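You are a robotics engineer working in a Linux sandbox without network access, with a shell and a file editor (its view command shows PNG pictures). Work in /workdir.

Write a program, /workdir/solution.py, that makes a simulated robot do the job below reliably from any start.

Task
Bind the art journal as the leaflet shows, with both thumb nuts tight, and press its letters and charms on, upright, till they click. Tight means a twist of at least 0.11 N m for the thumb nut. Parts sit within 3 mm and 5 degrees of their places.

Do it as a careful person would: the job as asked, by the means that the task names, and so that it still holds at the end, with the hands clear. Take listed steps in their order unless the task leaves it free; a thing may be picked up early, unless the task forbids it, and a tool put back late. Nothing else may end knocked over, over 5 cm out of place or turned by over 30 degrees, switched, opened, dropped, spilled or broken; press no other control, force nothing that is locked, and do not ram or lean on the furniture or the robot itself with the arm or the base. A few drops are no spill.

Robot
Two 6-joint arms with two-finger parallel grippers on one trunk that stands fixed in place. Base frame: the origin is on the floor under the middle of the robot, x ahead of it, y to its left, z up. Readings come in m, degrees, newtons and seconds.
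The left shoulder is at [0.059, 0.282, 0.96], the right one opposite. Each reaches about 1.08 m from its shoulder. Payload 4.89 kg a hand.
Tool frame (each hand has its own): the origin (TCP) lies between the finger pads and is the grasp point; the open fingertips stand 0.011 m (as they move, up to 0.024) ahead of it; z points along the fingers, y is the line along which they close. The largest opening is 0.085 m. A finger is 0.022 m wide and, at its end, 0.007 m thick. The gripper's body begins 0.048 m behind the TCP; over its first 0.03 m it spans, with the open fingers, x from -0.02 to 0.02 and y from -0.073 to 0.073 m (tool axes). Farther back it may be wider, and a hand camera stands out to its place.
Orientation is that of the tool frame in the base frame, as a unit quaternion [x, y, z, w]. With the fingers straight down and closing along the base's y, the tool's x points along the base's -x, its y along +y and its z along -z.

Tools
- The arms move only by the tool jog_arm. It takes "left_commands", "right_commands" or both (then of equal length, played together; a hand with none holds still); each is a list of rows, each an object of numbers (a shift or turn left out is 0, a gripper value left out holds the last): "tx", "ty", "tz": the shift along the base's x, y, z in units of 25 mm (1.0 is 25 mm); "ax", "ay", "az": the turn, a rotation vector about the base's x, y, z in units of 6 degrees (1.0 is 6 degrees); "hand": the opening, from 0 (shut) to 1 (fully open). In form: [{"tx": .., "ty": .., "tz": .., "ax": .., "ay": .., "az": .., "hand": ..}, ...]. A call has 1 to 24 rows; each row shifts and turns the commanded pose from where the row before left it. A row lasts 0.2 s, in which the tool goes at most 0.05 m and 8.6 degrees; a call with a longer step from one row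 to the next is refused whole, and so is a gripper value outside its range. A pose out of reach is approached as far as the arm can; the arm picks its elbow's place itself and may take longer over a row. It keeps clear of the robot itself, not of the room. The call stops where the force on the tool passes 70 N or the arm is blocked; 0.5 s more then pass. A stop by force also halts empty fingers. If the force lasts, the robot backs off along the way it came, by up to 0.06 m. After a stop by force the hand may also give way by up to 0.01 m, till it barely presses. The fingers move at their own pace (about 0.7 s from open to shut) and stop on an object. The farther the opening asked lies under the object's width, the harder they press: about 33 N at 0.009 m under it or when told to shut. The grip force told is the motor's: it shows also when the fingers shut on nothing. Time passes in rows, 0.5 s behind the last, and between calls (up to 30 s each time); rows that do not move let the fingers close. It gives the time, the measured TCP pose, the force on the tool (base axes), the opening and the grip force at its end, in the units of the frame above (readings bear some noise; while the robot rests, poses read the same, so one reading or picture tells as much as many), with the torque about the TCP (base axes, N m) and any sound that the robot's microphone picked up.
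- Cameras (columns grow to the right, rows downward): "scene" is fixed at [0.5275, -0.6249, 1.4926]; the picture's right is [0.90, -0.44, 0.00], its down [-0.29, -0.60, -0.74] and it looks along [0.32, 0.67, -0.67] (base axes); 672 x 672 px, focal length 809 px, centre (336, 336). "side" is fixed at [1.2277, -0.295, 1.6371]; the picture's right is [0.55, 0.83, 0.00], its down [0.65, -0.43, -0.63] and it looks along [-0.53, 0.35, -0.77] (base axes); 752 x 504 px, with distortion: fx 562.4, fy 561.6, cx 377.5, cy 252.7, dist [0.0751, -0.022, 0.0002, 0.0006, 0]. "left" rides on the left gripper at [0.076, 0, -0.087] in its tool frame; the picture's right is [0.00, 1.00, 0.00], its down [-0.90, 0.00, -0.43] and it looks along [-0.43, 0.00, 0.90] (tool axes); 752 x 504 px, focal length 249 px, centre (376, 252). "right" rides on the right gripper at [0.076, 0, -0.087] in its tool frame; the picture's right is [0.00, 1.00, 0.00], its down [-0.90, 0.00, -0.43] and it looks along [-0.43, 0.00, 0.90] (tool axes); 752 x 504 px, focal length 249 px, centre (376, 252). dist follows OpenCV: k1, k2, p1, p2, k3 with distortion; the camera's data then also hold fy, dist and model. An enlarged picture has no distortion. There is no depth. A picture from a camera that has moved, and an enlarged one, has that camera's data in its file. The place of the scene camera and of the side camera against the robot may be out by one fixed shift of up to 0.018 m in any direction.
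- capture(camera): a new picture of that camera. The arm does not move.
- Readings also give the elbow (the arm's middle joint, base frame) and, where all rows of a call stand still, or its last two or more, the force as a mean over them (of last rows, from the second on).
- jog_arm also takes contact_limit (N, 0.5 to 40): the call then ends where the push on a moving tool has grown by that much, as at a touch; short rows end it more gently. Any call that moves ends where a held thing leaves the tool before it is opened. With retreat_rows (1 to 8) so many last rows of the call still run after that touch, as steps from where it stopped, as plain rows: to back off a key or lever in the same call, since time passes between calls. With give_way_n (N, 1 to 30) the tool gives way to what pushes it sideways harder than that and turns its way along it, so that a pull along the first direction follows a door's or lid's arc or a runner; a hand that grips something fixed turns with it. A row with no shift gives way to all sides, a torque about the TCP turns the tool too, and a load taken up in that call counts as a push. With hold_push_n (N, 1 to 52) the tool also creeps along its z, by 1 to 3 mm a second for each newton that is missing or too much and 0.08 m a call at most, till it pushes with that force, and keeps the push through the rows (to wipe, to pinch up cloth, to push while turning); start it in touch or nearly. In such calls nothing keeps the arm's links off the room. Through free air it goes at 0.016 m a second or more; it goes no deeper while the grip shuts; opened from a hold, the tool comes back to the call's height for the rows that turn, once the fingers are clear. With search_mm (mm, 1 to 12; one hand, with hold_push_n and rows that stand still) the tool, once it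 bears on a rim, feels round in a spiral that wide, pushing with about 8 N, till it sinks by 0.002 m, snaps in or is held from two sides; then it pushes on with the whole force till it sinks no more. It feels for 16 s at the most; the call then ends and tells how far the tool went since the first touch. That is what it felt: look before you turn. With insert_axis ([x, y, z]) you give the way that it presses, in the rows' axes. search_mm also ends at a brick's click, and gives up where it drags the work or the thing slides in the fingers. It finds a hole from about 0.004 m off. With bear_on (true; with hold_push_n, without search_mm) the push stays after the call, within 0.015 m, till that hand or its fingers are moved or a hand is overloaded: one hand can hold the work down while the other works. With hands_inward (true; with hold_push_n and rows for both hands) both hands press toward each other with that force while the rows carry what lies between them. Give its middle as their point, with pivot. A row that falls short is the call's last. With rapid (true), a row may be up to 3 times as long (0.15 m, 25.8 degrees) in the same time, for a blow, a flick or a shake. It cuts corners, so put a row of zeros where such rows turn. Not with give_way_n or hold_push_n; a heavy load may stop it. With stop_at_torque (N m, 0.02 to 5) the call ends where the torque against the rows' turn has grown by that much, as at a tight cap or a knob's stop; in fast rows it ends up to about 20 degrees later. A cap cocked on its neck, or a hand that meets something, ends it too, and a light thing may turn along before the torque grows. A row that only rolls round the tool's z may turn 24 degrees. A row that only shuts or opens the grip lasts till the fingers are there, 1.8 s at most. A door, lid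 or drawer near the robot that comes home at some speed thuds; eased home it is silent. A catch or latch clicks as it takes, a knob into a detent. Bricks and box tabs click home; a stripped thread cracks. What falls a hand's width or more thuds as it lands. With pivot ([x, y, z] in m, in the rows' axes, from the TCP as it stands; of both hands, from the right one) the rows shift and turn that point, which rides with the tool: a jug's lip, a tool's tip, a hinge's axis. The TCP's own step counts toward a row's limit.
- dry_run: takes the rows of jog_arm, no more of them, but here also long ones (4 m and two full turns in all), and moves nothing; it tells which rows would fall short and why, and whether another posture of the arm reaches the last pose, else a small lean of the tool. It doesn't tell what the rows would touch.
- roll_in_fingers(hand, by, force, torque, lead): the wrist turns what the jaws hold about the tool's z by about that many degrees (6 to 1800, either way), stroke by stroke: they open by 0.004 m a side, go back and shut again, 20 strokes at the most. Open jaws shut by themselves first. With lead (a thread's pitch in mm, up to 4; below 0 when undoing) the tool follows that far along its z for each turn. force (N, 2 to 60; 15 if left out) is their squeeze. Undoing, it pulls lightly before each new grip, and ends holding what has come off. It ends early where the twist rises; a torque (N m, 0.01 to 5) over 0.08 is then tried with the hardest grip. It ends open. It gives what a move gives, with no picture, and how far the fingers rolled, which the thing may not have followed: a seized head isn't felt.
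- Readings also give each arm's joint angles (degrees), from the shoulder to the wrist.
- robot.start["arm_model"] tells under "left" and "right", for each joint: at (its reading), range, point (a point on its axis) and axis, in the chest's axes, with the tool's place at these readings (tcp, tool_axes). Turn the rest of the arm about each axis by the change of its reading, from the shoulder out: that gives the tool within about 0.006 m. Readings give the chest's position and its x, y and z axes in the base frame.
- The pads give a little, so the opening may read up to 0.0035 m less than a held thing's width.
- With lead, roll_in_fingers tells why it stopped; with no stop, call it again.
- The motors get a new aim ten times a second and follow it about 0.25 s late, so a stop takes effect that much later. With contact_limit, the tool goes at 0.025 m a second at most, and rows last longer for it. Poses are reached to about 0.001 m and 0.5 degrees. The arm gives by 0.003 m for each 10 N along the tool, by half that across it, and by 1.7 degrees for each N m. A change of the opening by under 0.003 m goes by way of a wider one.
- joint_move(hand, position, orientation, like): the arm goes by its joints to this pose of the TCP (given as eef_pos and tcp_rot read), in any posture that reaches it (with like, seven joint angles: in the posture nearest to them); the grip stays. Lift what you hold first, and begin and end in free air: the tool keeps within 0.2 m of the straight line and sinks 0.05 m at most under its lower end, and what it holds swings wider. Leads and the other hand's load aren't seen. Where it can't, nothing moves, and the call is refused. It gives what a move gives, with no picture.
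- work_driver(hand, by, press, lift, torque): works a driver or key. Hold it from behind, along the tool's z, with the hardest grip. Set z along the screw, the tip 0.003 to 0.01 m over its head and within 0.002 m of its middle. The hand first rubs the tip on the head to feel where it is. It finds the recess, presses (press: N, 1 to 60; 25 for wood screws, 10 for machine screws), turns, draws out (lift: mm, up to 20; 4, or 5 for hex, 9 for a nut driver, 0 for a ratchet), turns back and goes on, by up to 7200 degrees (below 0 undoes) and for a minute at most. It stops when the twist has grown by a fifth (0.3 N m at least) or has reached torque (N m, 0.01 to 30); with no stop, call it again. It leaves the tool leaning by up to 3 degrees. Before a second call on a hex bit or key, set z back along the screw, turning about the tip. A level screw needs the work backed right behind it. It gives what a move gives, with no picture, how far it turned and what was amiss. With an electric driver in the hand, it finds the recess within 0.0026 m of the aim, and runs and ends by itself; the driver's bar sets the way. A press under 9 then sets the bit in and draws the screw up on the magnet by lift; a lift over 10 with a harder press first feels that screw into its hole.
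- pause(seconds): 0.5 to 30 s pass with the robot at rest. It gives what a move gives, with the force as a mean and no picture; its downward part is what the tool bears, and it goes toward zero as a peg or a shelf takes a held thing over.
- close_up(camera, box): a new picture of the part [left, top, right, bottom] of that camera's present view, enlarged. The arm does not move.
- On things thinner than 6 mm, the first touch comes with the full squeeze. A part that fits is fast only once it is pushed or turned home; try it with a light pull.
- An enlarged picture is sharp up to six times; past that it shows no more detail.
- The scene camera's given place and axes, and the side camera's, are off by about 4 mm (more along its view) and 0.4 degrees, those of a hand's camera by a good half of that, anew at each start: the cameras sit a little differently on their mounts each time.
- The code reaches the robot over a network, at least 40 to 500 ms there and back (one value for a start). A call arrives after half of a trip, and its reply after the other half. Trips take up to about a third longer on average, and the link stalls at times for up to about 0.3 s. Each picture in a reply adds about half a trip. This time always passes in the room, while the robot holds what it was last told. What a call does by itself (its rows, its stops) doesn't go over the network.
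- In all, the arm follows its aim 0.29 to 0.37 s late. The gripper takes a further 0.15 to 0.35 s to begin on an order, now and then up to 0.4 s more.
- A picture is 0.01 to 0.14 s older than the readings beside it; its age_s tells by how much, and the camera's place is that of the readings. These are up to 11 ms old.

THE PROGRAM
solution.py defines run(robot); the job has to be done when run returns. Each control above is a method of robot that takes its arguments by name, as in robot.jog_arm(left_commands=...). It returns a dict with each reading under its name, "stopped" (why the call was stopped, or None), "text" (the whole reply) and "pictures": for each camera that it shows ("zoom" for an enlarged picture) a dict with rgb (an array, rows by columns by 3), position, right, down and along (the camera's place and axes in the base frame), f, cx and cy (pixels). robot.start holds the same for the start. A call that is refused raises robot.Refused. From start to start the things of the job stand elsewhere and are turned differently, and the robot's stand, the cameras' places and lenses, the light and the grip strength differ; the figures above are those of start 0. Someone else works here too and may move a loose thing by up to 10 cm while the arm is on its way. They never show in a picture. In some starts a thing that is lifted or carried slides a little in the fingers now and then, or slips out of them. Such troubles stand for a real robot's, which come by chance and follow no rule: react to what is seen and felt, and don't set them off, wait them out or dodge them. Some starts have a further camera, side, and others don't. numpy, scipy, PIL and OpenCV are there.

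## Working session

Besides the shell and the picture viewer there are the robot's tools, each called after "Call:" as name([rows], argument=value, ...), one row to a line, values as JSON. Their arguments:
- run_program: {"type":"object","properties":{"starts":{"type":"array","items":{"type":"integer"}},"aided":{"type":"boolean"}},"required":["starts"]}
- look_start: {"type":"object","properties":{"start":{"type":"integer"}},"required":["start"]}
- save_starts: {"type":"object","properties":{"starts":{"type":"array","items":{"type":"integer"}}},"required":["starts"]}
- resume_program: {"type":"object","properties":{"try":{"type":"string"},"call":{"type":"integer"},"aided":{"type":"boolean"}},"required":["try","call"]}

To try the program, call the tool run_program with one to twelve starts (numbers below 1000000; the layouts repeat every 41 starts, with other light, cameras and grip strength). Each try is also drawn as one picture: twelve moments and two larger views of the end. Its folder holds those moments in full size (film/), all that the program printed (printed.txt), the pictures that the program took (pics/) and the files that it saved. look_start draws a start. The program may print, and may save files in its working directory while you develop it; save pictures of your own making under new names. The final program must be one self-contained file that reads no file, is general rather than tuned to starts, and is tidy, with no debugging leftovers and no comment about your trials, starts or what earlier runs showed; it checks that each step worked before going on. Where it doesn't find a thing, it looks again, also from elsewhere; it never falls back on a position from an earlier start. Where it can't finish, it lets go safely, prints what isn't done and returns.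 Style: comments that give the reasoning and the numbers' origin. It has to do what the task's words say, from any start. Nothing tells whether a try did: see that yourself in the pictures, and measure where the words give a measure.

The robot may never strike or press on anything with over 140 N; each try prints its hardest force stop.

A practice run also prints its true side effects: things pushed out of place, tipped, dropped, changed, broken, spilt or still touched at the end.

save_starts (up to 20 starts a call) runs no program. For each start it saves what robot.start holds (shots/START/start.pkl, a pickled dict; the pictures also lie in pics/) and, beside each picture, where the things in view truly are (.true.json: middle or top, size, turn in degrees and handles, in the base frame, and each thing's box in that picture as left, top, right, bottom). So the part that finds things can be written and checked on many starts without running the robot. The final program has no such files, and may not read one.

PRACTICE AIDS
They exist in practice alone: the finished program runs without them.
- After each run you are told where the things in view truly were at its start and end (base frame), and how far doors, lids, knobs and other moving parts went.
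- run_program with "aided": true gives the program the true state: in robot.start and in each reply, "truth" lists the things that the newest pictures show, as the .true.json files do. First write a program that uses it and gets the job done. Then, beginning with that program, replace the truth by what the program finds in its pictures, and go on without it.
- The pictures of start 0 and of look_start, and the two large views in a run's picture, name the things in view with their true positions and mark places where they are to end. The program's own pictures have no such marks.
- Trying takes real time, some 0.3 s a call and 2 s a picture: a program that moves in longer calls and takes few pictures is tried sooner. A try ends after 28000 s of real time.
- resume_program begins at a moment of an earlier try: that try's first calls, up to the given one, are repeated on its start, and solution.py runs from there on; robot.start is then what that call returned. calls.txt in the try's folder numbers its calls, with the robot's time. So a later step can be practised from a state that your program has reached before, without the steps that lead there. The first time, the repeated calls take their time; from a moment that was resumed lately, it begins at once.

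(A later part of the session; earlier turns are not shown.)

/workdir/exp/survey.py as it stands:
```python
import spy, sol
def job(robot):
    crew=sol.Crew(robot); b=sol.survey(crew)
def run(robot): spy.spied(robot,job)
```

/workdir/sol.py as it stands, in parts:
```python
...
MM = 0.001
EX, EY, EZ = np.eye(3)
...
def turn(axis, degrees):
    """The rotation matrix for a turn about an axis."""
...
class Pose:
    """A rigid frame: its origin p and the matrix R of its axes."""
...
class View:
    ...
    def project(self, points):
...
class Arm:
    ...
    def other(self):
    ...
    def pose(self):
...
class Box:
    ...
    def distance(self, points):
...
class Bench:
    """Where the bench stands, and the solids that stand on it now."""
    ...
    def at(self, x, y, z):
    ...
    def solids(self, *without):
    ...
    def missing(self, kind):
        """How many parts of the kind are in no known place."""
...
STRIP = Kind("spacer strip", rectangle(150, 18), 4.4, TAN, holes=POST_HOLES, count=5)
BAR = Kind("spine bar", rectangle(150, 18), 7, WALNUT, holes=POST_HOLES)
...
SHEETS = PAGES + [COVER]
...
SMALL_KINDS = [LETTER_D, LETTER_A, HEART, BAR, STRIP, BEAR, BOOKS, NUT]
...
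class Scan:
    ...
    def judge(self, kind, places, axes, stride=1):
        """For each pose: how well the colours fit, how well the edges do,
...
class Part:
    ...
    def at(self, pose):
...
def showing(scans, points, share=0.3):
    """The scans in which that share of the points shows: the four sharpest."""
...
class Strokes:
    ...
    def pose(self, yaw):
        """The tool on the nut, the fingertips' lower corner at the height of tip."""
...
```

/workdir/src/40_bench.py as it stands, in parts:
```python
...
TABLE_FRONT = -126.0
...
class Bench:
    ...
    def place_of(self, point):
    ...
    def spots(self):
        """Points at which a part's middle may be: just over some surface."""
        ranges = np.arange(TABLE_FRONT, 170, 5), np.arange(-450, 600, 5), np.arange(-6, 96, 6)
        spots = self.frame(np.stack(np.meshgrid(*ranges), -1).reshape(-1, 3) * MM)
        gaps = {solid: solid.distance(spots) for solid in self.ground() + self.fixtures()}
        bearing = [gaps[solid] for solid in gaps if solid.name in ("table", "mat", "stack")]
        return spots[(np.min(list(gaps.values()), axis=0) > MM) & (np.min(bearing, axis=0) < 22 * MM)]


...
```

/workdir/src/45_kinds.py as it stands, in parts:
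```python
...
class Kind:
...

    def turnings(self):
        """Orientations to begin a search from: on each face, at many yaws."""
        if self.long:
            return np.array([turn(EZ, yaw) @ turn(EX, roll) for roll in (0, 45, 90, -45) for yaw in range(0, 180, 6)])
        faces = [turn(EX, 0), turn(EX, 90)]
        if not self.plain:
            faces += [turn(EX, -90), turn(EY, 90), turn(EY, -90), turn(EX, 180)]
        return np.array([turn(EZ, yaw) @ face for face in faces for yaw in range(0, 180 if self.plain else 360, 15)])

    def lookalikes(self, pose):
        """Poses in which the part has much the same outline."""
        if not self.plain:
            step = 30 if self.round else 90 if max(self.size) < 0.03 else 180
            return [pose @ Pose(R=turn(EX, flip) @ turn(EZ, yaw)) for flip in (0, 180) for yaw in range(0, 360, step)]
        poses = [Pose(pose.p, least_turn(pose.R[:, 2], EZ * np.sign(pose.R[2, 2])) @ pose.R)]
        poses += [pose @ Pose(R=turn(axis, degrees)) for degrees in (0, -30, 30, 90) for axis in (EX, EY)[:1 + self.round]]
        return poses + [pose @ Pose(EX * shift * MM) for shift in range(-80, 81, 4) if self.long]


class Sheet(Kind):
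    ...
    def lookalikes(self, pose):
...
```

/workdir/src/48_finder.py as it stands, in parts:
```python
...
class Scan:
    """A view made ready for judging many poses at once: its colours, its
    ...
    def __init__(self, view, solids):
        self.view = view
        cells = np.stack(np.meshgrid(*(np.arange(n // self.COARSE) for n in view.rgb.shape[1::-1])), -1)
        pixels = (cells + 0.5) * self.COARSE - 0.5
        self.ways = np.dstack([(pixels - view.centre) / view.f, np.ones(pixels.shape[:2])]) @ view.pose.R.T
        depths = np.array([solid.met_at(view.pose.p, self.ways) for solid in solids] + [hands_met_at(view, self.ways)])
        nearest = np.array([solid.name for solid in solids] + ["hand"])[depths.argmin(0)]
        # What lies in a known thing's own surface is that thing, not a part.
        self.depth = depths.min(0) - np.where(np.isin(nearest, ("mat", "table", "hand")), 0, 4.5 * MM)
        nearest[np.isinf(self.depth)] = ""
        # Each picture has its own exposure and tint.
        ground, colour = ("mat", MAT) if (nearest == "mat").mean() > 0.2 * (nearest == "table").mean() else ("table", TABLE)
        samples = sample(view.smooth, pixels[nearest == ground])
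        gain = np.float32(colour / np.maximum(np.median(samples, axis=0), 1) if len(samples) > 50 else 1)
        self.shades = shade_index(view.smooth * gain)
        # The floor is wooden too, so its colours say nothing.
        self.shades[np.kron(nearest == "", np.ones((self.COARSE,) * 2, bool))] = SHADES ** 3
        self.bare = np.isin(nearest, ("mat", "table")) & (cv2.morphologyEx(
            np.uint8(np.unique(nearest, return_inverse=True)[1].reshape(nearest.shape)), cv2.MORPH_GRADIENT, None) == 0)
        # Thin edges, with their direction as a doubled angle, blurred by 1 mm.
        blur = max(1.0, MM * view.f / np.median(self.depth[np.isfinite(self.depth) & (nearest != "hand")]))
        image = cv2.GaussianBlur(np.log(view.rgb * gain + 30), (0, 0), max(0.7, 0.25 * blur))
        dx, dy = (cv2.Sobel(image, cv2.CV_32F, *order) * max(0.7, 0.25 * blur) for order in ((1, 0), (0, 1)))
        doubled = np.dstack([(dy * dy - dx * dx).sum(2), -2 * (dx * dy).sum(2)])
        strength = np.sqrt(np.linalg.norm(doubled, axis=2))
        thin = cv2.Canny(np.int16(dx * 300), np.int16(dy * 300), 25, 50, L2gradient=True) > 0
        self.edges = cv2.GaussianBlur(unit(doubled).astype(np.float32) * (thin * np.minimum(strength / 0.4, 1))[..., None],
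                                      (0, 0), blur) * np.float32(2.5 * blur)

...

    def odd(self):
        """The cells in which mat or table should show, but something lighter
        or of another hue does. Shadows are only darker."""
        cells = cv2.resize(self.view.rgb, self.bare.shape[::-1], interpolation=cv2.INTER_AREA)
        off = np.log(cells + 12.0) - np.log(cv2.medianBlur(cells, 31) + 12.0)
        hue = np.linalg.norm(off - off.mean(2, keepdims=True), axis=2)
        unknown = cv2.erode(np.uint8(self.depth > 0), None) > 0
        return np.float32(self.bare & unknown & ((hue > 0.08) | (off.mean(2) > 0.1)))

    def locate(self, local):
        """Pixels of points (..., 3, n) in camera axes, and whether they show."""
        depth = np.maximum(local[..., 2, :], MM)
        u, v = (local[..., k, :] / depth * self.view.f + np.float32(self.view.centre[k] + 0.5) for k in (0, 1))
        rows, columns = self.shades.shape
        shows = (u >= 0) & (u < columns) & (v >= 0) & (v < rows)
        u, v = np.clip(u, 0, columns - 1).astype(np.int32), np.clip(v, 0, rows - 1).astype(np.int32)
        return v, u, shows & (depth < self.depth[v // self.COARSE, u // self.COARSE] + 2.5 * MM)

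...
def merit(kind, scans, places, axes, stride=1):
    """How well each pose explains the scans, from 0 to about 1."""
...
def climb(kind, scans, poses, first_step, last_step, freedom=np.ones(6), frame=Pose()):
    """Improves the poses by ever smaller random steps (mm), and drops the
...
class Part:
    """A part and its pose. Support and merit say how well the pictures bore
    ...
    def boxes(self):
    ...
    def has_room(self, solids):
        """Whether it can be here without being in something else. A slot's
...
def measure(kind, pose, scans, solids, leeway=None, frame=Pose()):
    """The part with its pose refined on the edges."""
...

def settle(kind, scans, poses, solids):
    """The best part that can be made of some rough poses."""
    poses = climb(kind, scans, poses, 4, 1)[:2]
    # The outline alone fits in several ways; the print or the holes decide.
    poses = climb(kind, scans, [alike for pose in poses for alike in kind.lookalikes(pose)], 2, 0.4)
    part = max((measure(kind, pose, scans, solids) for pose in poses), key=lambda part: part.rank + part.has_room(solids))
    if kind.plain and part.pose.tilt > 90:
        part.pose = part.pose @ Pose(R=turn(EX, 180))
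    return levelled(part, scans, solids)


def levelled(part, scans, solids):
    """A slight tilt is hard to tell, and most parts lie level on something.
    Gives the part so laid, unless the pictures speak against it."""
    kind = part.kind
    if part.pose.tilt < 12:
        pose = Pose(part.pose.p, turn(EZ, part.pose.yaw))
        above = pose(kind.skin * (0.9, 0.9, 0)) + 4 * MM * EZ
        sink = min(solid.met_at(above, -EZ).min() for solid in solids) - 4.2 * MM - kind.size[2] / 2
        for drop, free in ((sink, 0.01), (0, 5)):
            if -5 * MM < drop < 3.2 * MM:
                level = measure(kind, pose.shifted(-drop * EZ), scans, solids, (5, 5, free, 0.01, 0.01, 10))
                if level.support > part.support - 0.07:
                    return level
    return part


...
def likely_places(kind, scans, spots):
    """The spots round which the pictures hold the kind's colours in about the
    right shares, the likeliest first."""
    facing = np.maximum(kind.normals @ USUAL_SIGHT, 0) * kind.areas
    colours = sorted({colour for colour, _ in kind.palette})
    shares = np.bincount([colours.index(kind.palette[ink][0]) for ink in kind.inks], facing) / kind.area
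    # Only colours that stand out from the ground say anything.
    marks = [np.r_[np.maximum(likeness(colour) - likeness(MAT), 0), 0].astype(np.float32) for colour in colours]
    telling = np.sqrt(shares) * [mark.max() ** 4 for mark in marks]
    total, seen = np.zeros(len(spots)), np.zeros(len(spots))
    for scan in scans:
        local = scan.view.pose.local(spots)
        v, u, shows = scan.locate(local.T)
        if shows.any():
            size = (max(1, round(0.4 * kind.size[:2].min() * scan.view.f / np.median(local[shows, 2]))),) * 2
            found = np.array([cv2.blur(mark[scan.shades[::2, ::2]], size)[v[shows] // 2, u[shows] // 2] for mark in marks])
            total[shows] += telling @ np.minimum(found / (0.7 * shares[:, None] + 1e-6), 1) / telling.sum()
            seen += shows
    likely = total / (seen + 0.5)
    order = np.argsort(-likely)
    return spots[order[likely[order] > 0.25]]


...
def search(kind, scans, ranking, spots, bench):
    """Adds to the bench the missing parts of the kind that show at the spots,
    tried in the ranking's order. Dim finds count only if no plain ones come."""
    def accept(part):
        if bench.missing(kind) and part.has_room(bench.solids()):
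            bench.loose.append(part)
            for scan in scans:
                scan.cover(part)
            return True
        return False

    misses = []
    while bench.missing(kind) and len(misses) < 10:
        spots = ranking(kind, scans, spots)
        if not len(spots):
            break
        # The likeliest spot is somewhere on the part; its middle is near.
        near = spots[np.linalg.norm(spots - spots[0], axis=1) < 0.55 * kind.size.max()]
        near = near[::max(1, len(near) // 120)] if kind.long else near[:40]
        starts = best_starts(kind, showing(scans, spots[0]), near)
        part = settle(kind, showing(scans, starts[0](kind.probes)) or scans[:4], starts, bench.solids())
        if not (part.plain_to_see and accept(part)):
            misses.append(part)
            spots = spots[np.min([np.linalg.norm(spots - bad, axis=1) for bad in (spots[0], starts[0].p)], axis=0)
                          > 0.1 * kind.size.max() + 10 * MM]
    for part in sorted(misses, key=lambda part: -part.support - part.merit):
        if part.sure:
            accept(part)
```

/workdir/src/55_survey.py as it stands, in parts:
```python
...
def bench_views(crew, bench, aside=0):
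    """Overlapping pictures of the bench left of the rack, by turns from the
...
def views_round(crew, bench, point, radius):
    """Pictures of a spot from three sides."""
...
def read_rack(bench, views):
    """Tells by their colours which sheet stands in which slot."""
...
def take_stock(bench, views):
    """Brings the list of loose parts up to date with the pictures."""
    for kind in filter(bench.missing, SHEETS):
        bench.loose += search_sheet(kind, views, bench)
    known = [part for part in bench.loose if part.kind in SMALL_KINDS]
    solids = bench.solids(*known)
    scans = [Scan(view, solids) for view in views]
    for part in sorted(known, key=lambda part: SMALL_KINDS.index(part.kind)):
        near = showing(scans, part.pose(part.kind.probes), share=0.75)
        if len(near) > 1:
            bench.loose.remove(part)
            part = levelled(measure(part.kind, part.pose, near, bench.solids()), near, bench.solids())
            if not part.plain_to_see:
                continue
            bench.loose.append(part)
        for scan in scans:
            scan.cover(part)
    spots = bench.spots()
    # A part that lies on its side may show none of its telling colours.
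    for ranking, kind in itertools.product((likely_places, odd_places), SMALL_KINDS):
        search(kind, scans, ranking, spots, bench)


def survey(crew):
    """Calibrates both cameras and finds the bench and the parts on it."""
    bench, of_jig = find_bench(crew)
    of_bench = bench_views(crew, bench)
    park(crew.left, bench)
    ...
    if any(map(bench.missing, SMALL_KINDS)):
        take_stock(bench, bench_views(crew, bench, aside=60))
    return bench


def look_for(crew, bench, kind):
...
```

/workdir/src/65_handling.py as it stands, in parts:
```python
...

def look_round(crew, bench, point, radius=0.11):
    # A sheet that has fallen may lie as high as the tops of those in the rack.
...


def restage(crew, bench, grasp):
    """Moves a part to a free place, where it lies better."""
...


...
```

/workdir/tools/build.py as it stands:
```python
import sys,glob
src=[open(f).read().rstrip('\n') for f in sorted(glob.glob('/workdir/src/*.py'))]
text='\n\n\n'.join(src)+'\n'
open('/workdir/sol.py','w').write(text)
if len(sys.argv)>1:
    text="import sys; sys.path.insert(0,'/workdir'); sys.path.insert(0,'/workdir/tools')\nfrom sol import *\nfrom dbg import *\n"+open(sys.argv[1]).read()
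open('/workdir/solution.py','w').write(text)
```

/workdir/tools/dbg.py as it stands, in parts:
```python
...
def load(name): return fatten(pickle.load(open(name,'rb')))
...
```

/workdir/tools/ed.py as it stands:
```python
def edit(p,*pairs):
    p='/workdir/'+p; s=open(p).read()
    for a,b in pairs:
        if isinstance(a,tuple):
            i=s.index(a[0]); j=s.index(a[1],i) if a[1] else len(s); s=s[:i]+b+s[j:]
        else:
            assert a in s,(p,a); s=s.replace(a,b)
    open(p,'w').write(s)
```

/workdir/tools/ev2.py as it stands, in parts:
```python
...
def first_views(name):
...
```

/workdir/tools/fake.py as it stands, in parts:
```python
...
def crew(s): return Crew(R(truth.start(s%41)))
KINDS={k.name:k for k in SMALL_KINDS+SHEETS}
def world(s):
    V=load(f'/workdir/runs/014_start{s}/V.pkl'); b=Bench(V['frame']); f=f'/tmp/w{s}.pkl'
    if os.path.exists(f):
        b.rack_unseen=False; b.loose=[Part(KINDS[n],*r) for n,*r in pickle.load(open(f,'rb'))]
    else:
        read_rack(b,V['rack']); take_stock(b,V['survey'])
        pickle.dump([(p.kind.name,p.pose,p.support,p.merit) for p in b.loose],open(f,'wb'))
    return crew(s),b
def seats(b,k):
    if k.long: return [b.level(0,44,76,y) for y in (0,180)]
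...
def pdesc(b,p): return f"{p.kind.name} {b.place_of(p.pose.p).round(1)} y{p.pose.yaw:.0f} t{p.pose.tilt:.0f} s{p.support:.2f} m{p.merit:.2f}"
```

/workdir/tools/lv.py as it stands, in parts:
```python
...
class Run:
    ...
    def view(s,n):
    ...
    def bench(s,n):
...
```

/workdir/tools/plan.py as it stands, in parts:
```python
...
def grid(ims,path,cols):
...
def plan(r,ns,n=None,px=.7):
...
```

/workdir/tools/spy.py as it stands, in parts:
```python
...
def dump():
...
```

```bash
cd /workdir && export OMP_NUM_THREADS=1; (python3 tools/ev2.py 12 -nut > /tmp/d1.txt; python3 tools/ev2.py 12 "-letter D" >> /tmp/d1.txt;  python3 tools/ev2.py 23 "-letter D" >> /tmp/d1.txt ) & (python3 tools/ev2.py 16 -books > /tmp/d2.txt; python3 tools/ev2.py 19 -heart >> /tmp/d2.txt); wait; cat /tmp/d1.txt /tmp/d2.txt | sed -E 's/(thumb nut|letter D|books charm|heart charm) \[/[/' | cut -c1-120 | awk 'NR<=90'; python3 - <<'E'
import sys; sys.path[:0]=['/workdir','/workdir/tools']
import lv, plan, cv2, numpy as np
from sol import *
ims=[]
for s,ns,pt in ((12,(12,13,14),(-113,370,0)),(16,(10,11,12),(30,155,5)),(19,(23,24,25),(-115,8,2))):
    r=lv.Run(f'020_start{s}'); b=r.bench(None)
    for n in ns:
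        v=r.view(n); u=v.project(b.at(*pt)); ims.append(cv2.resize(cv2.getRectSubPix(v.rgb[...,::-1].copy(),(100,100),tuple(map(float,u))),(300,300),interpolation=cv2.INTER_CUBIC))
plan.grid(ims,'/tmp/a.png',5)
E
```

```text
    [ 89. -75.   6.] -> [ 90.1 -75.2   6. ] y9.2 t0.0 s0.76 m0.69 [8, 9, 10, 11] True
    [-111.  370.   -0.] -> [-1.130e+02  3.703e+02  1.000e-01] y13.8 t40.1 s0.49 m0.38 [14, 13, 12] True
    [-111.  370.   12.] -> [-1.129e+02  3.702e+02  2.000e-01] y13.6 t40.5 s0.47 m0.40 [14, 13, 12] True
    [ 99. -75.  12.] -> [ 96.5 -73.8   3.6] y38.3 t57.9 s0.30 m0.39 [8, 9, 11, 7] False
    [-111.  360.    6.] -> [-112.6  370.2    1. ] y157.2 t40.1 s0.49 m0.40 [14, 13, 12] True
    [-111.  360.   18.] -> [-1.125e+02  3.700e+02  2.000e-01] y-126.6 t43.9 s0.47 m0.40 [13, 12, 14] True
    [39. 40. 48.] -> [38.1 47.2 58.7] y-112.3 t81.3 s0.09 m-0.00 [9, 10, 11, 12] False
    [ 89. -65.   6.] -> [ 90.  -75.3   6.7] y143.1 t0.0 s0.90 m0.23 [8, 9] False
    [-36.  50.  48.] -> [-36.4  46.4  64.4] y35.6 t89.6 s0.19 m-0.10 [11, 9, 10, 12] True
    [ 89. -80.  18.] -> [ 90.3 -75.4   5.4] y-56.8 t0.0 s0.86 m0.24 [11, 9, 10] False
    [114. 295.  -6.] -> [ 99.  291.7  -6.3] y97.3 t55.2 s0.56 m0.29 [13, 11, 12, 14] False
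    [134. 300.  -6.] -> [149.6 295.8 -19.5] y61.9 t66.3 s0.00 m0.14 [13, 11, 12, 14] False
    [ 54. 245.  12.] -> [ 45.5 261.4   4.3] y60.6 t84.8 s0.73 m0.17 [11, 13, 12, 10] False
    [134. 295.  12.] -> [155.4 298.1  -3.4] y70.6 t63.6 s0.21 m-0.09 [13, 11, 12, 14] True
    [ 79. 240.  18.] -> [ 84.  260.2  10.3] y17.8 t55.9 s0.26 m0.20 [13, 11, 12, 14] False
    [ 69. 235.   6.] -> [ 85.6 258.    8.5] y28.5 t75.0 s0.34 m0.18 [11, 13, 12, 10] False
    [ 89. 240.   6.] -> [ 85.5 257.9   8.7] y53.0 t77.1 s0.35 m0.21 [11, 13, 12, 10] False
    [109. 290.   6.] -> [ 95.  282.2   1.6] y113.4 t56.3 s0.32 m0.34 [13, 11, 12, 14] False
    [144. 285.  -0.] -> [152.  276.5 -18.6] y-162.7 t49.9 s0.80 m0.14 [13, 11, 12, 14] False
    [129. 280.   6.] -> [146.1 272.   16.9] y-114.5 t57.9 s0.26 m-0.10 [13, 11, 12, 14] True
020_start12 22s 53 missing ['letter D', 'thumb nut'] []
    [-111.   95.    6.] -> [-111.2   96.7    3.1] y40.8 t26.7 s0.85 m0.64 [10, 11, 12, 9] True
    [-101.  105.    6.] -> [-111.2   96.8    3. ] y-49.9 t153.2 s0.81 m0.34 [10, 11, 12] False
    [ 14. 215.   6.] -> [ 1.490e+01  2.083e+02 -1.000e-01] y-176.6 t96.5 s0.40 m0.23 [11, 13, 12, 10] False
    [-116.   85.   12.] -> [-111.3   95.3    7.8] y49.9 t54.2 s0.43 m0.17 [11, 12, 10, 9] False
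    [-116.  105.   -6.] -> [-115.7   97.    -6.1] y36.6 t100.6 s0.47 m0.10 [12, 10] False
    [ 19. 210.  18.] -> [ 14.9 209.1  11.8] y1.8 t66.8 s0.27 m0.16 [11, 13, 12, 10] True
    [-111.  110.   12.] -> [-110.8   96.6    2.8] y-146.7 t23.9 s0.45 m0.16 [10, 11, 12] False
    [-101.  100.   18.] -> [-111.3   96.8    3.2] y40.6 t26.2 s0.84 m0.33 [10, 12, 11] False
    [109. 295.   6.] -> [ 93.1 288.6   4.8] y145.8 t59.0 s0.35 m0.44 [13, 11, 12, 14] False
    [ 59. 250.  12.] -> [ 64.7 259.4  -3.3] y-179.4 t53.0 s0.51 m0.09 [13, 11, 12, 14] False
    [144. 295.  -0.] -> [158.2 293.7 -10.8] y-66.9 t117.9 s0.25 m0.00 [13, 11, 12, 10] False
    [ 79. 245.   6.] -> [ 91.  280.8   7.2] y49.5 t59.2 s0.33 m0.41 [11, 13, 12, 14] False
    [134. 310.  -6.] -> [152.3 316.9 -21.5] y90.9 t60.4 s0.00 m0.16 [13, 11, 12, 14] False
    [114. 285.  -6.] -> [ 96.7 281.9  -0.6] y-51.1 t60.9 s0.56 m0.29 [13, 11, 12, 14] False
    [ 84. 220.   6.] -> [ 67.6 214.    6.1] y167.6 t56.4 s0.18 m0.12 [11, 12, 13, 10] False
    [134. 290.  12.] -> [141.9 298.3  21.9] y-122.5 t63.4 s0.24 m-0.07 [13, 11, 12, 14] True
    [139. 330.   6.] -> [158.8 322.8 -12.2] y113.7 t116.7 s0.28 m-0.06 [13, 11, 12, 14] False
    [  9. 355.  18.] -> [  2.3 339.7   3.1] y123.6 t71.1 s0.32 m0.21 [13, 14, 12, 11] False
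020_start12 22s 53 missing ['letter D', 'thumb nut'] []
    [-46. 240.   6.] -> [-44.  238.9   5. ] y-17.6 t0.0 s0.81 m0.55 [12, 11, 13] True
    [-81. 210.   6.] -> [-77.8 208.8  -0.5] y116.9 t100.7 s0.30 m0.20 [12, 11, 13, 10] False
    [-81. 205.  18.] -> [-78.3 210.5  -0.8] y-64.1 t109.4 s0.31 m0.18 [12, 11, 13, 10] False
    [-36. 245.  12.] -> [-44.4 238.3   6.4] y160.4 t0.0 s0.55 m0.30 [12, 11, 13] False
    [-51. 230.   6.] -> [-43.9 239.5   7. ] y-19.5 t35.0 s0.49 m0.26 [12, 13, 11] False
    [-46. 250.  18.] -> [-44.5 237.4   8.6] y-16.4 t30.3 s0.53 m0.25 [11, 12, 13] False
    [164. 260.   0.] -> [184.2 263.3 -18.8] y-132.0 t81.7 s0.00 m0.04 [13, 11, 12, 14] False
    [159. 255.  12.] -> [165.9 260.4  11.1] y17.8 t136.0 s0.17 m0.14 [13, 11, 12, 14] True
    [154. 250.  -6.] -> [159.8 252.  -21.9] y-91.1 t121.0 s0.00 m0.15 [13, 11, 12, 14] False
    [-46.  90.  18.] -> [-36.4 103.4   5.8] y55.0 t94.0 s0.35 m0.14 [11, 12, 10, 9] False
    [29. 85. 18.] -> [ 35.1 102.5   3.1] y-122.0 t99.8 s0.31 m0.11 [11, 10, 9, 12] False
    [-16. 345.   6.] -> [ -6.7 349.4  11.4] y-71.9 t95.8 s0.28 m0.27 [13, 14, 11, 12] False
    [169. 270.  -6.] -> [182.  265.2 -20.1] y-4.5 t121.3 s0.00 m0.05 [13, 12, 14, 10] False
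    [-86.  90.  18.] -> [-95.8  91.8  18.7] y-89.8 t77.9 s0.25 m0.16 [10, 12, 11] True
    [-81.  75.   6.] -> [-93.3  82.1  -3.3] y137.8 t88.8 s0.49 m0.15 [10, 11, 9, 12] False
    [ 14. 315.   6.] -> [  6.3 312.6   5.9] y78.2 t64.9 s0.31 m0.37 [13, 11, 12, 14] False
020_start23 13s 28 missing ['letter D'] []
    [ 9. 60.  6.] -> [ 9.1 57.9  8. ] y-67.4 t81.8 s0.25 m0.20 [11, 10, 12] False
    [-11.  60.  24.] -> [-3.2 56.1 23.2] y-78.0 t69.7 s0.19 m0.41 [11, 10, 9, 12] False
    [ 4. 60. 30.] -> [-8.2 55.2 25.1] y-88.6 t69.9 s0.19 m0.44 [11, 9, 10, 12] False
    [64. 60. 30.] -> [67.8 48.6 27.5] y-90.0 t0.0 s0.36 m0.39 [7, 11, 10, 12] False
    [164. 295.  -6.] -> [162.5 305.6  -0.4] y90.0 t128.1 s0.22 m0.30 [13, 11, 12, 10] True
    [159. 290.   6.] -> [160.2 283.   -2.1] y179.2 t126.6 s0.26 m0.31 [13, 11, 12, 10] True
    [154. 310.  12.] -> [158.5 302.5  -0. ] y27.8 t153.2 s0.21 m0.30 [13, 11, 12, 10] True
    [149. 295.  12.] -> [157.2 301.4   1.4] y0.4 t154.6 s0.21 m0.29 [13, 11, 12, 10] True
    [169. 280.  -6.] -> [160.2 282.6  -2.3] y-3.0 t128.3 s0.26 m0.30 [13, 11, 12, 10] True
    [164. 315.   6.] -> [162.5 304.1  -0.5] y88.8 t129.3 s0.21 m0.31 [13, 11, 12, 10] True
    [134. 300.  -6.] -> [154.7 304.8  14.4] y161.3 t110.0 s0.10 m0.25 [13, 11, 12, 14] True
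    [149. 315.  -6.] -> [160.5 303.1  -2.7] y177.7 t127.4 s0.29 m0.25 [13, 11, 12, 14] True
    [ 24. 310.  18.] -> [ 36.1 299.9   4.7] y-36.7 t103.4 s0.27 m0.30 [13, 11, 12, 14] False
    [134. 310.   6.] -> [156.1 305.4  14.3] y-47.5 t124.7 s0.08 m0.26 [13, 11, 12, 14] True
    [ 29. 315.   6.] -> [ 35.2 314.    7.3] y-142.4 t100.3 s0.25 m0.21 [13, 11, 12, 14] False
    [109. 325.   6.] -> [ 9.550e+01  3.071e+02 -1.000e-01] y-150.4 t39.3 s0.26 m0.31 [13, 11, 12, 14] False
    [ 34. 280.   6.] -> [ 36.1 282.6   6. ] y-23.9 t101.9 s0.25 m0.40 [13, 11, 12, 14] False
    [139. 355.  -6.] -> [161.2 351.8  -3.2] y-167.2 t119.3 s0.18 m0.19 [13, 11, 14, 12] False
    [134. 360.   6.] -> [157.5 360.7  -9.1] y-35.1 t119.5 s0.27 m0.16 [13, 11, 14, 12] False
    [104. 370.  12.] -> [ 95.2 374.9   1.1] y-2.9 t42.1 s0.31 m0.31 [13, 11, 14, 12] False
020_start16 18s 35 missing ['books charm'] []
    [  34. -140.    6.] -> [  23.8 -123.    11.3] y132.5 t102.0 s0.33 m0.43 [23, 24] False
    [  24. -130.    6.] -> [  24.  -125.1   12.5] y150.4 t101.2 s0.37 m0.44 [23, 24] False
    [  44. -115.   12.] -> [  36.  -107.9   14.7] y-156.2 t105.1 s0.29 m0.29 [23, 24] True
    [  14. -115.   18.] -> [  19.9 -120.5   19.8] y-88.9 t103.1 s0.40 m0.45 [23, 24] True
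    [  49. -125.    6.] -> [  43.3 -116.7    5. ] y-156.8 t83.2 s0.35 m0.14 [23, 24] False
    [  34. -110.    6.] -> [  45.9 -105.    23.8] y139.7 t105.3 s0.36 m0.21 [23] True
    [  19. -115.    6.] -> [  22.1 -121.4   15.9] y-69.5 t104.8 s0.40 m0.42 [23, 24] False
    [169. 260.  -0.] -> [141.7 266.3  -6.6] y-171.0 t42.2 s0.15 m0.70 [27, 25, 26, 28] False
    [119. 245.  -6.] -> [136.4 260.6 -10.4] y97.2 t19.2 s0.24 m0.56 [27, 25, 26, 28] False
    [129. 395.  -0.] -> [116.  391.9   3.5] y64.5 t115.2 s0.13 m0.09 [27, 28, 26, 25] True
    [ 34. 295.   6.] -> [ 35.  309.7   8.8] y-159.0 t101.9 s0.21 m0.62 [27, 25, 26, 28] False
    [ 64. 365.  12.] -> [ 56.7 357.3  11. ] y-90.2 t103.2 s0.20 m0.04 [27, 28, 26, 25] True
```

View /tmp/a.png

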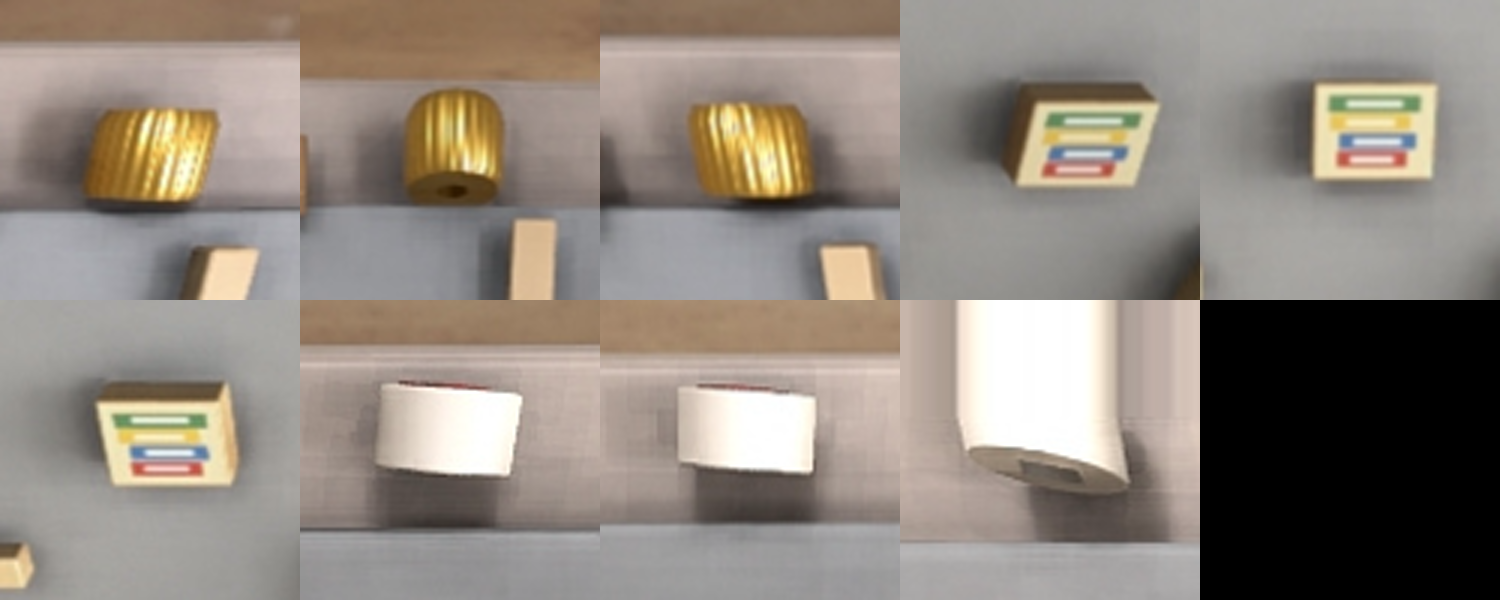

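```bash
cd /workdir && python3 - <<'E'
import sys; sys.path.insert(0,'/workdir/tools')
from ed import edit
edit('src/48_finder.py',
(('''        self.bare = np.isin''','''        # Thin edges, with'''),'''        self.grounds = [cv2.erode(np.uint8(nearest == name), None) for name in ("mat", "table")]
'''),
(('''    def odd(self):''','''    def locate('''),'''    def odd(self):
        """The cells in which mat or table should show, but something lighter
        than the ground round about, or of another hue, does. Shadows are only
        darker."""
        cells = np.log(cv2.resize(self.view.rgb, self.depth.shape[::-1], interpolation=cv2.INTER_AREA) + 12.0)
        found = np.zeros(self.depth.shape, np.float32)
        for ground in self.grounds:
            ground = bare = ground * cv2.erode(np.uint8(self.depth > 0), None)
            for _ in range(3):
                weight = bare[..., None] + 1e-6
                off = cells - cv2.blur(cells * weight, (35, 35)) / cv2.blur(weight, (35, 35))[..., None]
                odd = (np.linalg.norm(off - off.mean(2, keepdims=True), axis=2) > 0.08) | (off.mean(2) > 0.13)
                bare = ground * ~odd * (off.mean(2) > -0.1)
            found += ground * odd
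        return found

'''),
(('''def settle(''','''def levelled('''),'''def settle(kind, scans, poses, solids):
    """The best part that can be made of some rough poses."""
    def best_of(poses, *parts):
        return max([measure(kind, pose, scans, solids) for pose in poses] + list(parts),
                   key=lambda part: part.rank + part.has_room(solids))

    poses = climb(kind, scans, poses, 4, 1)[:2]
    # The outline alone fits in several ways; the print or the holes decide.
    part = best_of(climb(kind, scans, [alike for pose in poses for alike in kind.lookalikes(pose)], 2, 0.4))
    if not kind.long and not part.plain_to_see and part.merit > 0.15:
        # Most likely it rests squarely on one of its faces.
        resting = [climb(kind, scans, [Pose(part.pose.p, turn(EZ, yaw) @ face) for yaw in range(0, 360, 30)],
                         4, 0.5, np.array([1, 1, 1, 0, 0, 1]), Pose(R=face.T))[0] for face in kind.faces()]
        part = best_of(resting, part)
    if kind.plain and part.pose.tilt > 90:
        part.pose = part.pose @ Pose(R=turn(EX, 180))
    return levelled(part, scans, solids)


'''),
('''            found = np.array([cv2.blur(mark[scan.shades[::2, ::2]], size)[v[shows] // 2, u[shows] // 2] for mark in marks])
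''','''            # The jig and the rails have the colour of some parts.
            trust = 0.4 + 0.6 * np.kron(sum(scan.grounds), np.ones((Scan.COARSE // 2,) * 2, np.float32))
            found = np.array([cv2.blur(mark[scan.shades[::2, ::2]] * trust, size)[v[shows] // 2, u[shows] // 2] for mark in marks])
'''),
('''        spots = ranking(kind, scans, spots)
''','''        for other in bench.loose:
            spots = spots[other.boxes()[0].distance(spots) > 2 * MM]
        spots = ranking(kind, scans, spots)
'''),
('''            spots = spots[np.min([np.linalg.norm(spots - bad, axis=1) for bad in (spots[0], starts[0].p)], axis=0)
                          > 0.1 * kind.size.max() + 10 * MM]''','''            spots = spots[np.min([np.linalg.norm(spots - bad, axis=1) for bad in (spots[0], part.pose.p)], axis=0) > 0.02]'''),
)
edit('src/45_kinds.py',
(('''    def turnings(self):
        """Orientations''','''    def lookalikes(self, pose):
        """Poses'''),'''    def faces(self):
        """The ways in which it can rest."""
        return [turn(EX, 0), turn(EX, 90)] + [turn(EX, -90), turn(EY, 90), turn(EY, -90), turn(EX, 180)] * (not self.plain)

    def turnings(self):
        """Orientations to begin a search from: on each face, at many yaws."""
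        if self.long:
            return np.array([turn(EZ, yaw) @ turn(EX, roll) for roll in (0, 45, 90, -45) for yaw in range(0, 180, 6)])
        return np.array([turn(EZ, yaw) @ face for face in self.faces() for yaw in range(0, 180 if self.plain else 360, 15)])

'''))
E
python3 tools/build.py exp/survey.py; export OMP_NUM_THREADS=1; (python3 tools/ev2.py 12 13 14 15 16 17 > /tmp/d1.txt 2>&1 & python3 tools/ev2.py 18 19 20 21 22 23 > /tmp/d2.txt 2>&1; wait); cat /tmp/d1.txt /tmp/d2.txt
```

```text
020_start12 15s 28 missing ['letter D'] []
020_start13 9s 15 missing [] []
020_start14 8s 14 missing [] []
020_start15 12s 21 missing [] []
020_start16 16s 23 missing [] []
020_start17 8s 14 missing [] []
020_start18 12s 23 missing [] ['spacer strip [-87.  423.8   5.1] y104.5 t10.6 s0.77 m0.76 e0.4 o104']
020_start19 17s 33 missing [] ['heart charm [-119.9    7.6    2.9] y-87.9 t74.9 s0.50 m0.47 e0.0 o1000']
020_start20 11s 19 missing [] ['heart charm [-115.6    8.4    2. ] y-90.4 t90.9 s0.64 m0.41 e0.0 o1000']
020_start21 34s 52 missing ['books charm'] []
020_start22 9s 19 missing [] ['spine bar [ 84.2 325.2   8.4] y90.0 t0.0 s0.64 m0.34 e370.2 o370', 'spacer strip [ 92.  -44.6   3.8] y89.7 t19.1 s0.64 m0.45 e284.0 o284']
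020_start23 13s 26 missing ['letter D'] []
```

```bash
cd /workdir && export OMP_NUM_THREADS=1; (python3 tools/ev2.py 21 -books > /tmp/d1.txt) & (python3 tools/ev2.py 22 -bar > /tmp/d2.txt; python3 tools/ev2.py 19 -heart >> /tmp/d2.txt); wait; cat /tmp/d1.txt /tmp/d2.txt | sed -E 's/(thumb nut|letter D|books charm|heart charm) \[/[/' | cut -c1-110 | awk 'NR<=60'; python3 - <<'E'
import sys; sys.path[:0]=['/workdir','/workdir/tools']
import lv, plan, cv2, numpy as np, ev2
from sol import *
res={}
for s in range(12,24):
    name=f'020_start{s}'; r=lv.Run(name); b=r.bench(None); known=[p for p in b.loose if p.kind in SMALL_KINDS]; so=b.solids(*known)
    scans=[Scan(r.view(n),so) for n in ev2.first_views(name)]
    for p in known:
        near=showing(scans,p.pose(p.kind.probes))
        for k in [p.kind]+([BAR] if p.kind is STRIP else [STRIP] if p.kind is BAR else []):
            c,e,sh=sum(sc.judge(k,p.pose.p[None],p.pose.R[None]) for sc in near)[:,0]; res.setdefault((p.kind.name,k.name),[]).append(c/sh)
for k,v in res.items(): print(k,np.percentile(v,[0,10,50,90,100]).round(2))
E
```

```text
    [159. 315.  -0.] -> [160.  310.9  -1.7] y-5.2 t121.5 s0.37 m0.23 [18, 16, 17, 19] True
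    [154. 280.   0.] -> [156.5 275.2  -8.2] y-163.9 t125.8 s0.15 m0.12 [18, 16, 17, 15] False
    [149. 300.  12.] -> [160.8 330.5  -2.9] y31.3 t177.4 s0.18 m0.20 [18, 16, 17, 15] True
    [159. 355.  -0.] -> [160.8 323.5  -2.9] y-41.2 t177.0 s0.19 m0.22 [18, 16, 17, 19] True
    [154. 405.  -6.] -> [163.1 391.8 -16.5] y0.4 t180.0 s0.00 m0.25 [18, 19, 16, 17] False
    [149. 340.  12.] -> [159.6 325.6   2.6] y-121.4 t146.2 s0.24 m0.23 [18, 16, 17, 19] True
    [159. 380.  -0.] -> [159.9 390.8   1.9] y83.7 t145.8 s0.25 m0.22 [18, 16, 19, 17] True
    [139. 390.  12.] -> [159.6 381.2  -1.6] y-94.7 t177.3 s0.19 m0.21 [18, 19, 16, 17] True
    [149. 360.  12.] -> [1.617e+02 3.766e+02 2.000e-01] y84.4 t130.1 s0.28 m0.21 [18, 16, 19, 17] True
    [144. 375.  12.] -> [159.7 390.9   1.8] y30.3 t143.2 s0.22 m0.21 [18, 19, 16, 17] True
    [159. 325.  -0.] -> [157.3 320.5   1. ] y166.3 t150.9 s0.28 m0.22 [18, 16, 17, 19] True
    [159. 350.  -0.] -> [159.7 325.6   2.6] y-81.6 t149.1 s0.24 m0.23 [18, 16, 17, 19] True
    [159. 415.  -0.] -> [160.6 393.2   1.6] y89.4 t118.6 s0.26 m0.22 [18, 19, 16, 17] True
    [164. 415.  -6.] -> [158.9 396.7  -0.6] y-176.6 t116.5 s0.27 m0.22 [18, 19, 16, 17] True
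    [159. 365.  -0.] -> [159.3 377.4   2.7] y-99.4 t145.7 s0.26 m0.21 [18, 16, 19, 17] True
    [169. 270.  -6.] -> [180.3 280.8  -4. ] y-168.7 t0.0 s0.03 m0.15 [18, 16, 15, 17] True
    [149. 280.  12.] -> [164.1 279.1  -3.5] y86.1 t176.1 s0.19 m0.22 [18, 16, 17, 15] True
    [159. 495.  -0.] -> [180.6 490.5  -9.6] y44.9 t0.0 s0.00 m0.16 [18, 19, 17] True
    [144. 360.  12.] -> [159.6 381.3  -1.6] y82.6 t177.3 s0.19 m0.22 [18, 16, 19, 17] True
    [159. 525.  -0.] -> [154.5 525.2 -16.4] y1.8 t43.9 s0.00 m0.30 [18, 19, 17] False
020_start21 34s 52 missing ['books charm'] []
    [ 89. -35.   6.] -> spine bar [ 92.4 -44.3   1.7] y89.2 t25.3 s0.63 m0.45 [8, 9, 11, 7] False
    [ 84. -35.  24.] -> spine bar [ 77.2 -28.8  21.4] y95.7 t50.1 s0.24 m0.56 [8, 9, 11, 10] False
    [ 84. -50.  24.] -> spine bar [ 77.5 -27.4  20.6] y95.3 t49.7 s0.25 m0.55 [8, 9, 11, 10] False
    [ 89. -20.   6.] -> spine bar [ 97.6 -26.1  -9.4] y90.1 t32.2 s0.31 m0.42 [8, 9, 11, 7] False
    [ 84. 325.   6.] -> spine bar [ 84.2 325.2   8.4] y90.0 t0.0 s0.64 m0.34 [13, 12, 11, 14] True
020_start22 10s 19 missing [] ['spine bar [ 84.2 325.2   8.4] y90.0 t0.0 s0.64 m0.34 e370.2 o370', 'spacer str
    [  34. -140.    6.] -> [  25.7 -122.7   20.6] y90.2 t172.7 s0.26 m0.20 [23, 24] True
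    [  34. -110.    6.] -> [  26.  -107.5   17.8] y108.9 t104.2 s0.41 m0.37 [23, 24, 25] True
    [154. 265.  -0.] -> [136.2 259.5 -13.3] y-39.3 t0.0 s0.60 m0.52 [27, 25, 26, 28] False
    [154. 250.  12.] -> [158.3 250.   19.5] y-137.4 t126.7 s0.19 m0.13 [27, 25, 26, 28] True
    [159. 240.  -6.] -> [160.  235.6 -21. ] y-124.6 t58.9 s0.00 m0.31 [25, 27, 26, 28] False
    [159. 385.   0.] -> [151.6 367.7   1. ] y-69.3 t120.6 s0.13 m0.05 [27, 28, 25, 26] True
    [159. 285.  -0.] -> [152.6 281.1  -0.4] y-85.6 t119.1 s0.16 m0.04 [27, 25, 26, 24] True
    [149. 475.  -6.] -> [154.4 470.8 -22.9] y-15.6 t59.9 s0.00 m0.05 [27, 28, 26] False
    [139. 495.   6.] -> [146.2 518.6 -19.6] y-85.6 t91.0 s0.42 m0.26 [27, 28, 26] False
    [154. 505.  -6.] -> [153.8 501.6 -16.2] y167.7 t42.2 s0.36 m0.10 [27, 28, 26] False
    [139. 470.   6.] -> [137.9 444.7 -15.1] y-115.8 t180.0 s0.00 m0.14 [27, 28, 26] False
    [-116.   10.   12.] -> [-119.9    7.6    2.9] y-87.9 t74.9 s0.50 m0.47 [24, 23, 25] True
020_start19 18s 33 missing [] ['[-119.9    7.6    2.9] y-87.9 t74.9 s0.50 m0.47 e0.0 o1000']
('thumb nut', 'thumb nut') [0.12 0.26 0.44 0.6  0.65]
('letter D', 'letter D') [0.23 0.27 0.35 0.42 0.44]
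('letter A', 'letter A') [0.27 0.33 0.37 0.42 0.43]
('heart charm', 'heart charm') [0.09 0.13 0.3  0.37 0.37]
('spine bar', 'spine bar') [0.28 0.33 0.49 0.57 0.62]
('spine bar', 'spacer strip') [0.18 0.2  0.37 0.56 0.57]
('spacer strip', 'spacer strip') [0.19 0.4  0.55 0.66 0.7 ]
('spacer strip', 'spine bar') [-0.09 -0.06 -0.02  0.07  0.22]
('bear charm', 'bear charm') [0.29 0.34 0.4  0.44 0.47]
('books charm', 'books charm') [0.12 0.16 0.22 0.33 0.38]
```

```bash
cd /workdir && python3 - <<'E'
import sys; sys.path.insert(0,'/workdir/tools')
from ed import edit
edit('src/48_finder.py',
(('''    if not kind.long and not part.plain_to_see''','''    if kind.plain and part.pose.tilt > 90'''),'''    if part.merit > 0.15 and not (part.plain_to_see and part.has_room(solids)):
        # Most likely it rests squarely on one of its faces.
        heading = math.degrees(math.atan2(part.pose.R[1, 0], part.pose.R[0, 0]))
        resting = [climb(kind, scans, [Pose(part.pose.p, turn(EZ, heading + yaw) @ face) for yaw in range(0, 360, 30)],
                         4, 0.5, np.array([1, 1, 1, 0, 0, 1]), Pose(R=face.T))[0] for face in kind.faces()]
        part = best_of(resting, part)
    # A strip has the bar's outline, but is lighter.
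    if kind is BAR and merit(STRIP, scans, part.pose.p[None], part.pose.R[None])[0] > part.merit + 0.12:
        return Part(kind, part.pose, 0, 0)
'''))
edit('src/55_survey.py',
(('''    spots = bench.spots()''','''def survey('''),'''    # Other things of like colours lie behind the mat, so that comes last. A
    # part on its side may show none of its telling colours.
    spots = bench.spots()
    behind = bench.place_of(spots)[:, 0] > 140
    for ranking, where in ((likely_places, ~behind), (odd_places, ~behind), (likely_places, behind)):
        for kind in SMALL_KINDS:
            search(kind, scans, ranking, spots[where], bench)


def look_round(crew, bench, point, radius=0.11):
    # A sheet that has fallen may lie as high as the tops of those in the rack.
    height, radius = (0.06, 0.15) if any(map(bench.missing, SHEETS)) else (0.01, radius)
    take_stock(bench, views_round(crew, bench, np.r_[point[:2], bench.frame.p[2] + height], radius))


'''),
('''        take_stock(bench, bench_views(crew, bench, aside=60))
    return bench''','''        take_stock(bench, bench_views(crew, bench, aside=60))
    for part in [part for part in bench.loose if part.kind in SMALL_KINDS and not part.plain_to_see]:
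        look_round(crew, bench, part.pose.p, 0.04 + part.kind.size.max() / 2.5)
    return bench'''))
edit('src/65_handling.py',(("def look_round(","def restage("),""))
edit('src/40_bench.py',("np.arange(TABLE_FRONT, 170, 5)","np.arange(TABLE_FRONT, 220, 5)"))
E
python3 tools/build.py exp/survey.py; export OMP_NUM_THREADS=1; (python3 tools/ev2.py 12 13 14 15 16 17 > /tmp/d1.txt 2>&1 & python3 tools/ev2.py 18 19 20 21 22 23 > /tmp/d2.txt 2>&1; wait); cat /tmp/d1.txt /tmp/d2.txt
```

```text
020_start12 11s 18 missing [] ['letter D [ 15.1 215.2   5. ] y-0.5 t0.0 s0.85 m0.47 e92.2 o173']
020_start13 10s 15 missing [] []
020_start14 9s 15 missing [] []
020_start15 11s 16 missing [] []
020_start16 9s 15 missing [] []
020_start17 9s 14 missing [] []
020_start18 9s 15 missing [] ['spacer strip [-87.2 423.6   5.4] y103.8 t9.7 s0.77 m0.75 e0.7 o105']
020_start19 17s 26 missing [] ['heart charm [-119.9    7.6    3.1] y-87.8 t75.2 s0.52 m0.47 e0.0 o1000']
020_start20 11s 18 missing [] ['heart charm [-115.6    8.4    2. ] y-90.4 t90.9 s0.64 m0.41 e0.0 o1000']
020_start21 16s 24 missing [] ['letter D [113.4 292.1  -4. ] y89.2 t0.0 s0.62 m0.36 e3.2 o4', 'books charm [-110.3   84.5    2.9] y-22.7 t31.0 s0.84 m0.42 e0.0 o1000']
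020_start22 9s 14 missing [] []
020_start23 11s 17 missing [] ['letter D [-79.8 215.1   5.1] y-1.3 t0.0 s0.76 m0.53 e0.3 o43']
```

```bash
cd /workdir && python3 - <<'E'
import sys; sys.path.insert(0,'/workdir/tools')
from ed import edit
edit('tools/fake.py',(("def world(s):","def seats("),'''def world(s):
    f=f'/tmp/w{s}.pkl'
    if not os.path.exists(f):
        V=load(f'/workdir/runs/014_start{s}/V.pkl'); b=Bench(V['frame']); read_rack(b,V['rack']); take_stock(b,V['survey'])
        pickle.dump((b.frame,[(p.kind.name,p.pose,p.support,p.merit) for p in b.loose]),open(f,'wb'))
        print(s,'missing',[k.name for k in SMALL_KINDS if b.missing(k)],[pdesc(b,p) for p in b.loose[6:] if p.support<.62])
    fr,parts=pickle.load(open(f,'rb')); b=Bench(fr); b.rack_unseen=False; b.loose=[Part(KINDS[n],*r) for n,*r in parts]
    return crew(s),b
'''))
edit('src/55_survey.py',("if part.kind in SMALL_KINDS and not part.plain_to_see]:","if part.kind in SMALL_KINDS and part.support < 0.68]:"))
E
python3 tools/build.py exp/survey.py; export OMP_NUM_THREADS=1
(python3 -c "
import sys; sys.path.insert(0,'tools'); import fake
for s in range(0,6): fake.world(s)" > /tmp/d1.txt 2>&1;  python3 tools/dry.py 2 3 4 5 12 13 14 15 16 17 >> /tmp/d1.txt 2>&1 ) & (python3 -c "
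import sys; sys.path.insert(0,'tools'); import fake
for s in range(6,12): fake.world(s)" > /tmp/d2.txt 2>&1; python3 tools/dry.py 7 9 10 11 18 19 20 21 22 23 >> /tmp/d2.txt 2>&1); wait; cat /tmp/d1.txt /tmp/d2.txt | grep -v -e "is bound" -e "missing \[\] \[\]" | cut -c1-330
```

```text
5 missing ['thumb nut'] []
2 K [0.76 0.11] sim 686 calls 311 real 33 ['restage spacer strip'] [] 0
3 K [ 0.76 -0.04] sim 733 calls 327 real 43 ['drag spacer strip [-114.  409.   -7.]', 'restage spine bar'] [] 0
4 K [0.71 0.06] sim 684 calls 312 real 26 ['restage letter A'] [] 0
Stopped: no thumb nut can be found. Not done: the far thumb nut, tightening the near thumb nut again, measuring the cover's studs, the letter D, the letter A, the letter D, the books charm, the heart charm, the bear charm, the last check.
5 K [0.86 0.01] sim 570 calls 259 real 19 ['drag spacer strip [111. 365.  -3.]', 'restage spacer strip'] [] 0
12 K [0.76 0.06] sim 744 calls 336 real 36 ['drag spacer strip None', 'restage letter A', 'drag spacer strip None', 'restage thumb nut', 'drag spacer strip [-109.  368.   -1.]', 'restage spacer strip'] [] 0
13 K [0.71 0.01] sim 666 calls 300 real 28 [] [] 0
14 K [0.81 0.16] sim 661 calls 296 real 24 [] [] 0
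15 K [0.86 0.06] sim 723 calls 332 real 28 ['restage spacer strip', 'restage spacer strip', 'restage letter D'] [] 0
16 K [ 0.76 -0.04] sim 699 calls 316 real 24 ['restage spine bar'] [] 0
17 K [0.76 0.06] sim 657 calls 294 real 26 [] [] 0
11 missing [] ['bear charm [ 73.2 215.3   5. ] y0 t0 s0.60 m0.55']
7 K [ 0.71 -0.04] sim 656 calls 293 real 25 [] [] 0
9 K [0.81 0.06] sim 712 calls 324 real 32 ['restage spacer strip', 'restage spacer strip'] [] 0
10 K [ 0.71 -0.04] sim 677 calls 305 real 24 ['restage spacer strip'] [] 0
11 K [0.76 0.11] sim 714 calls 321 real 32 ['drag spacer strip [138. 317.  -3.]', 'restage spine bar'] [] 0
Trying again: there is no way to take hold of the spacer strip.
Stopped: no spacer strip can be found. Not done: the spacer strip on the purple page, the front cover, the spine bar on the front cover, the near thumb nut, the far thumb nut, tightening the near thumb nut again, measuring the cover's studs, the letter D, the letter A, the letter D, the books charm, the heart charm, the bear cha
18 K [0.91 0.01] sim 406 calls 185 real 18 ['restage letter D', 'drag spacer strip None'] [] 0
19 K [0.86 0.01] sim 878 calls 376 real 44 ['restage spacer strip', 'drag spine bar [-18. -96.   4.]', 'restage spine bar', 'nut lean 12 span 150', 'restage letter A', 'restage heart charm'] [] 0
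20 K [0.71 0.11] sim 699 calls 322 real 27 ['restage letter A', 'restage heart charm'] [] 0
21 K [ 0.86 -0.04] sim 932 calls 397 real 54 ['restage spine bar', 'restage spine bar', 'drag spine bar [-30. -80.   3.]', 'restage spine bar', 'nut lean 16 span 120', 'restage letter A', 'restage heart charm'] [] 0
Trying again: there is no way to take hold of the spine bar.
Stopped: no spine bar can be found. Not done: the spine bar on the front cover, the near thumb nut, the far thumb nut, tightening the near thumb nut again, measuring the cover's studs, the letter D, the letter A, the letter D, the books charm, the heart charm, the bear charm, the last check.
22 K [0.71 0.01] sim 454 calls 217 real 26 ['drag spine bar None', 'restage spacer strip'] [] 0
23 K [0.86 0.06] sim 699 calls 314 real 29 ['restage letter A'] [] 0
```

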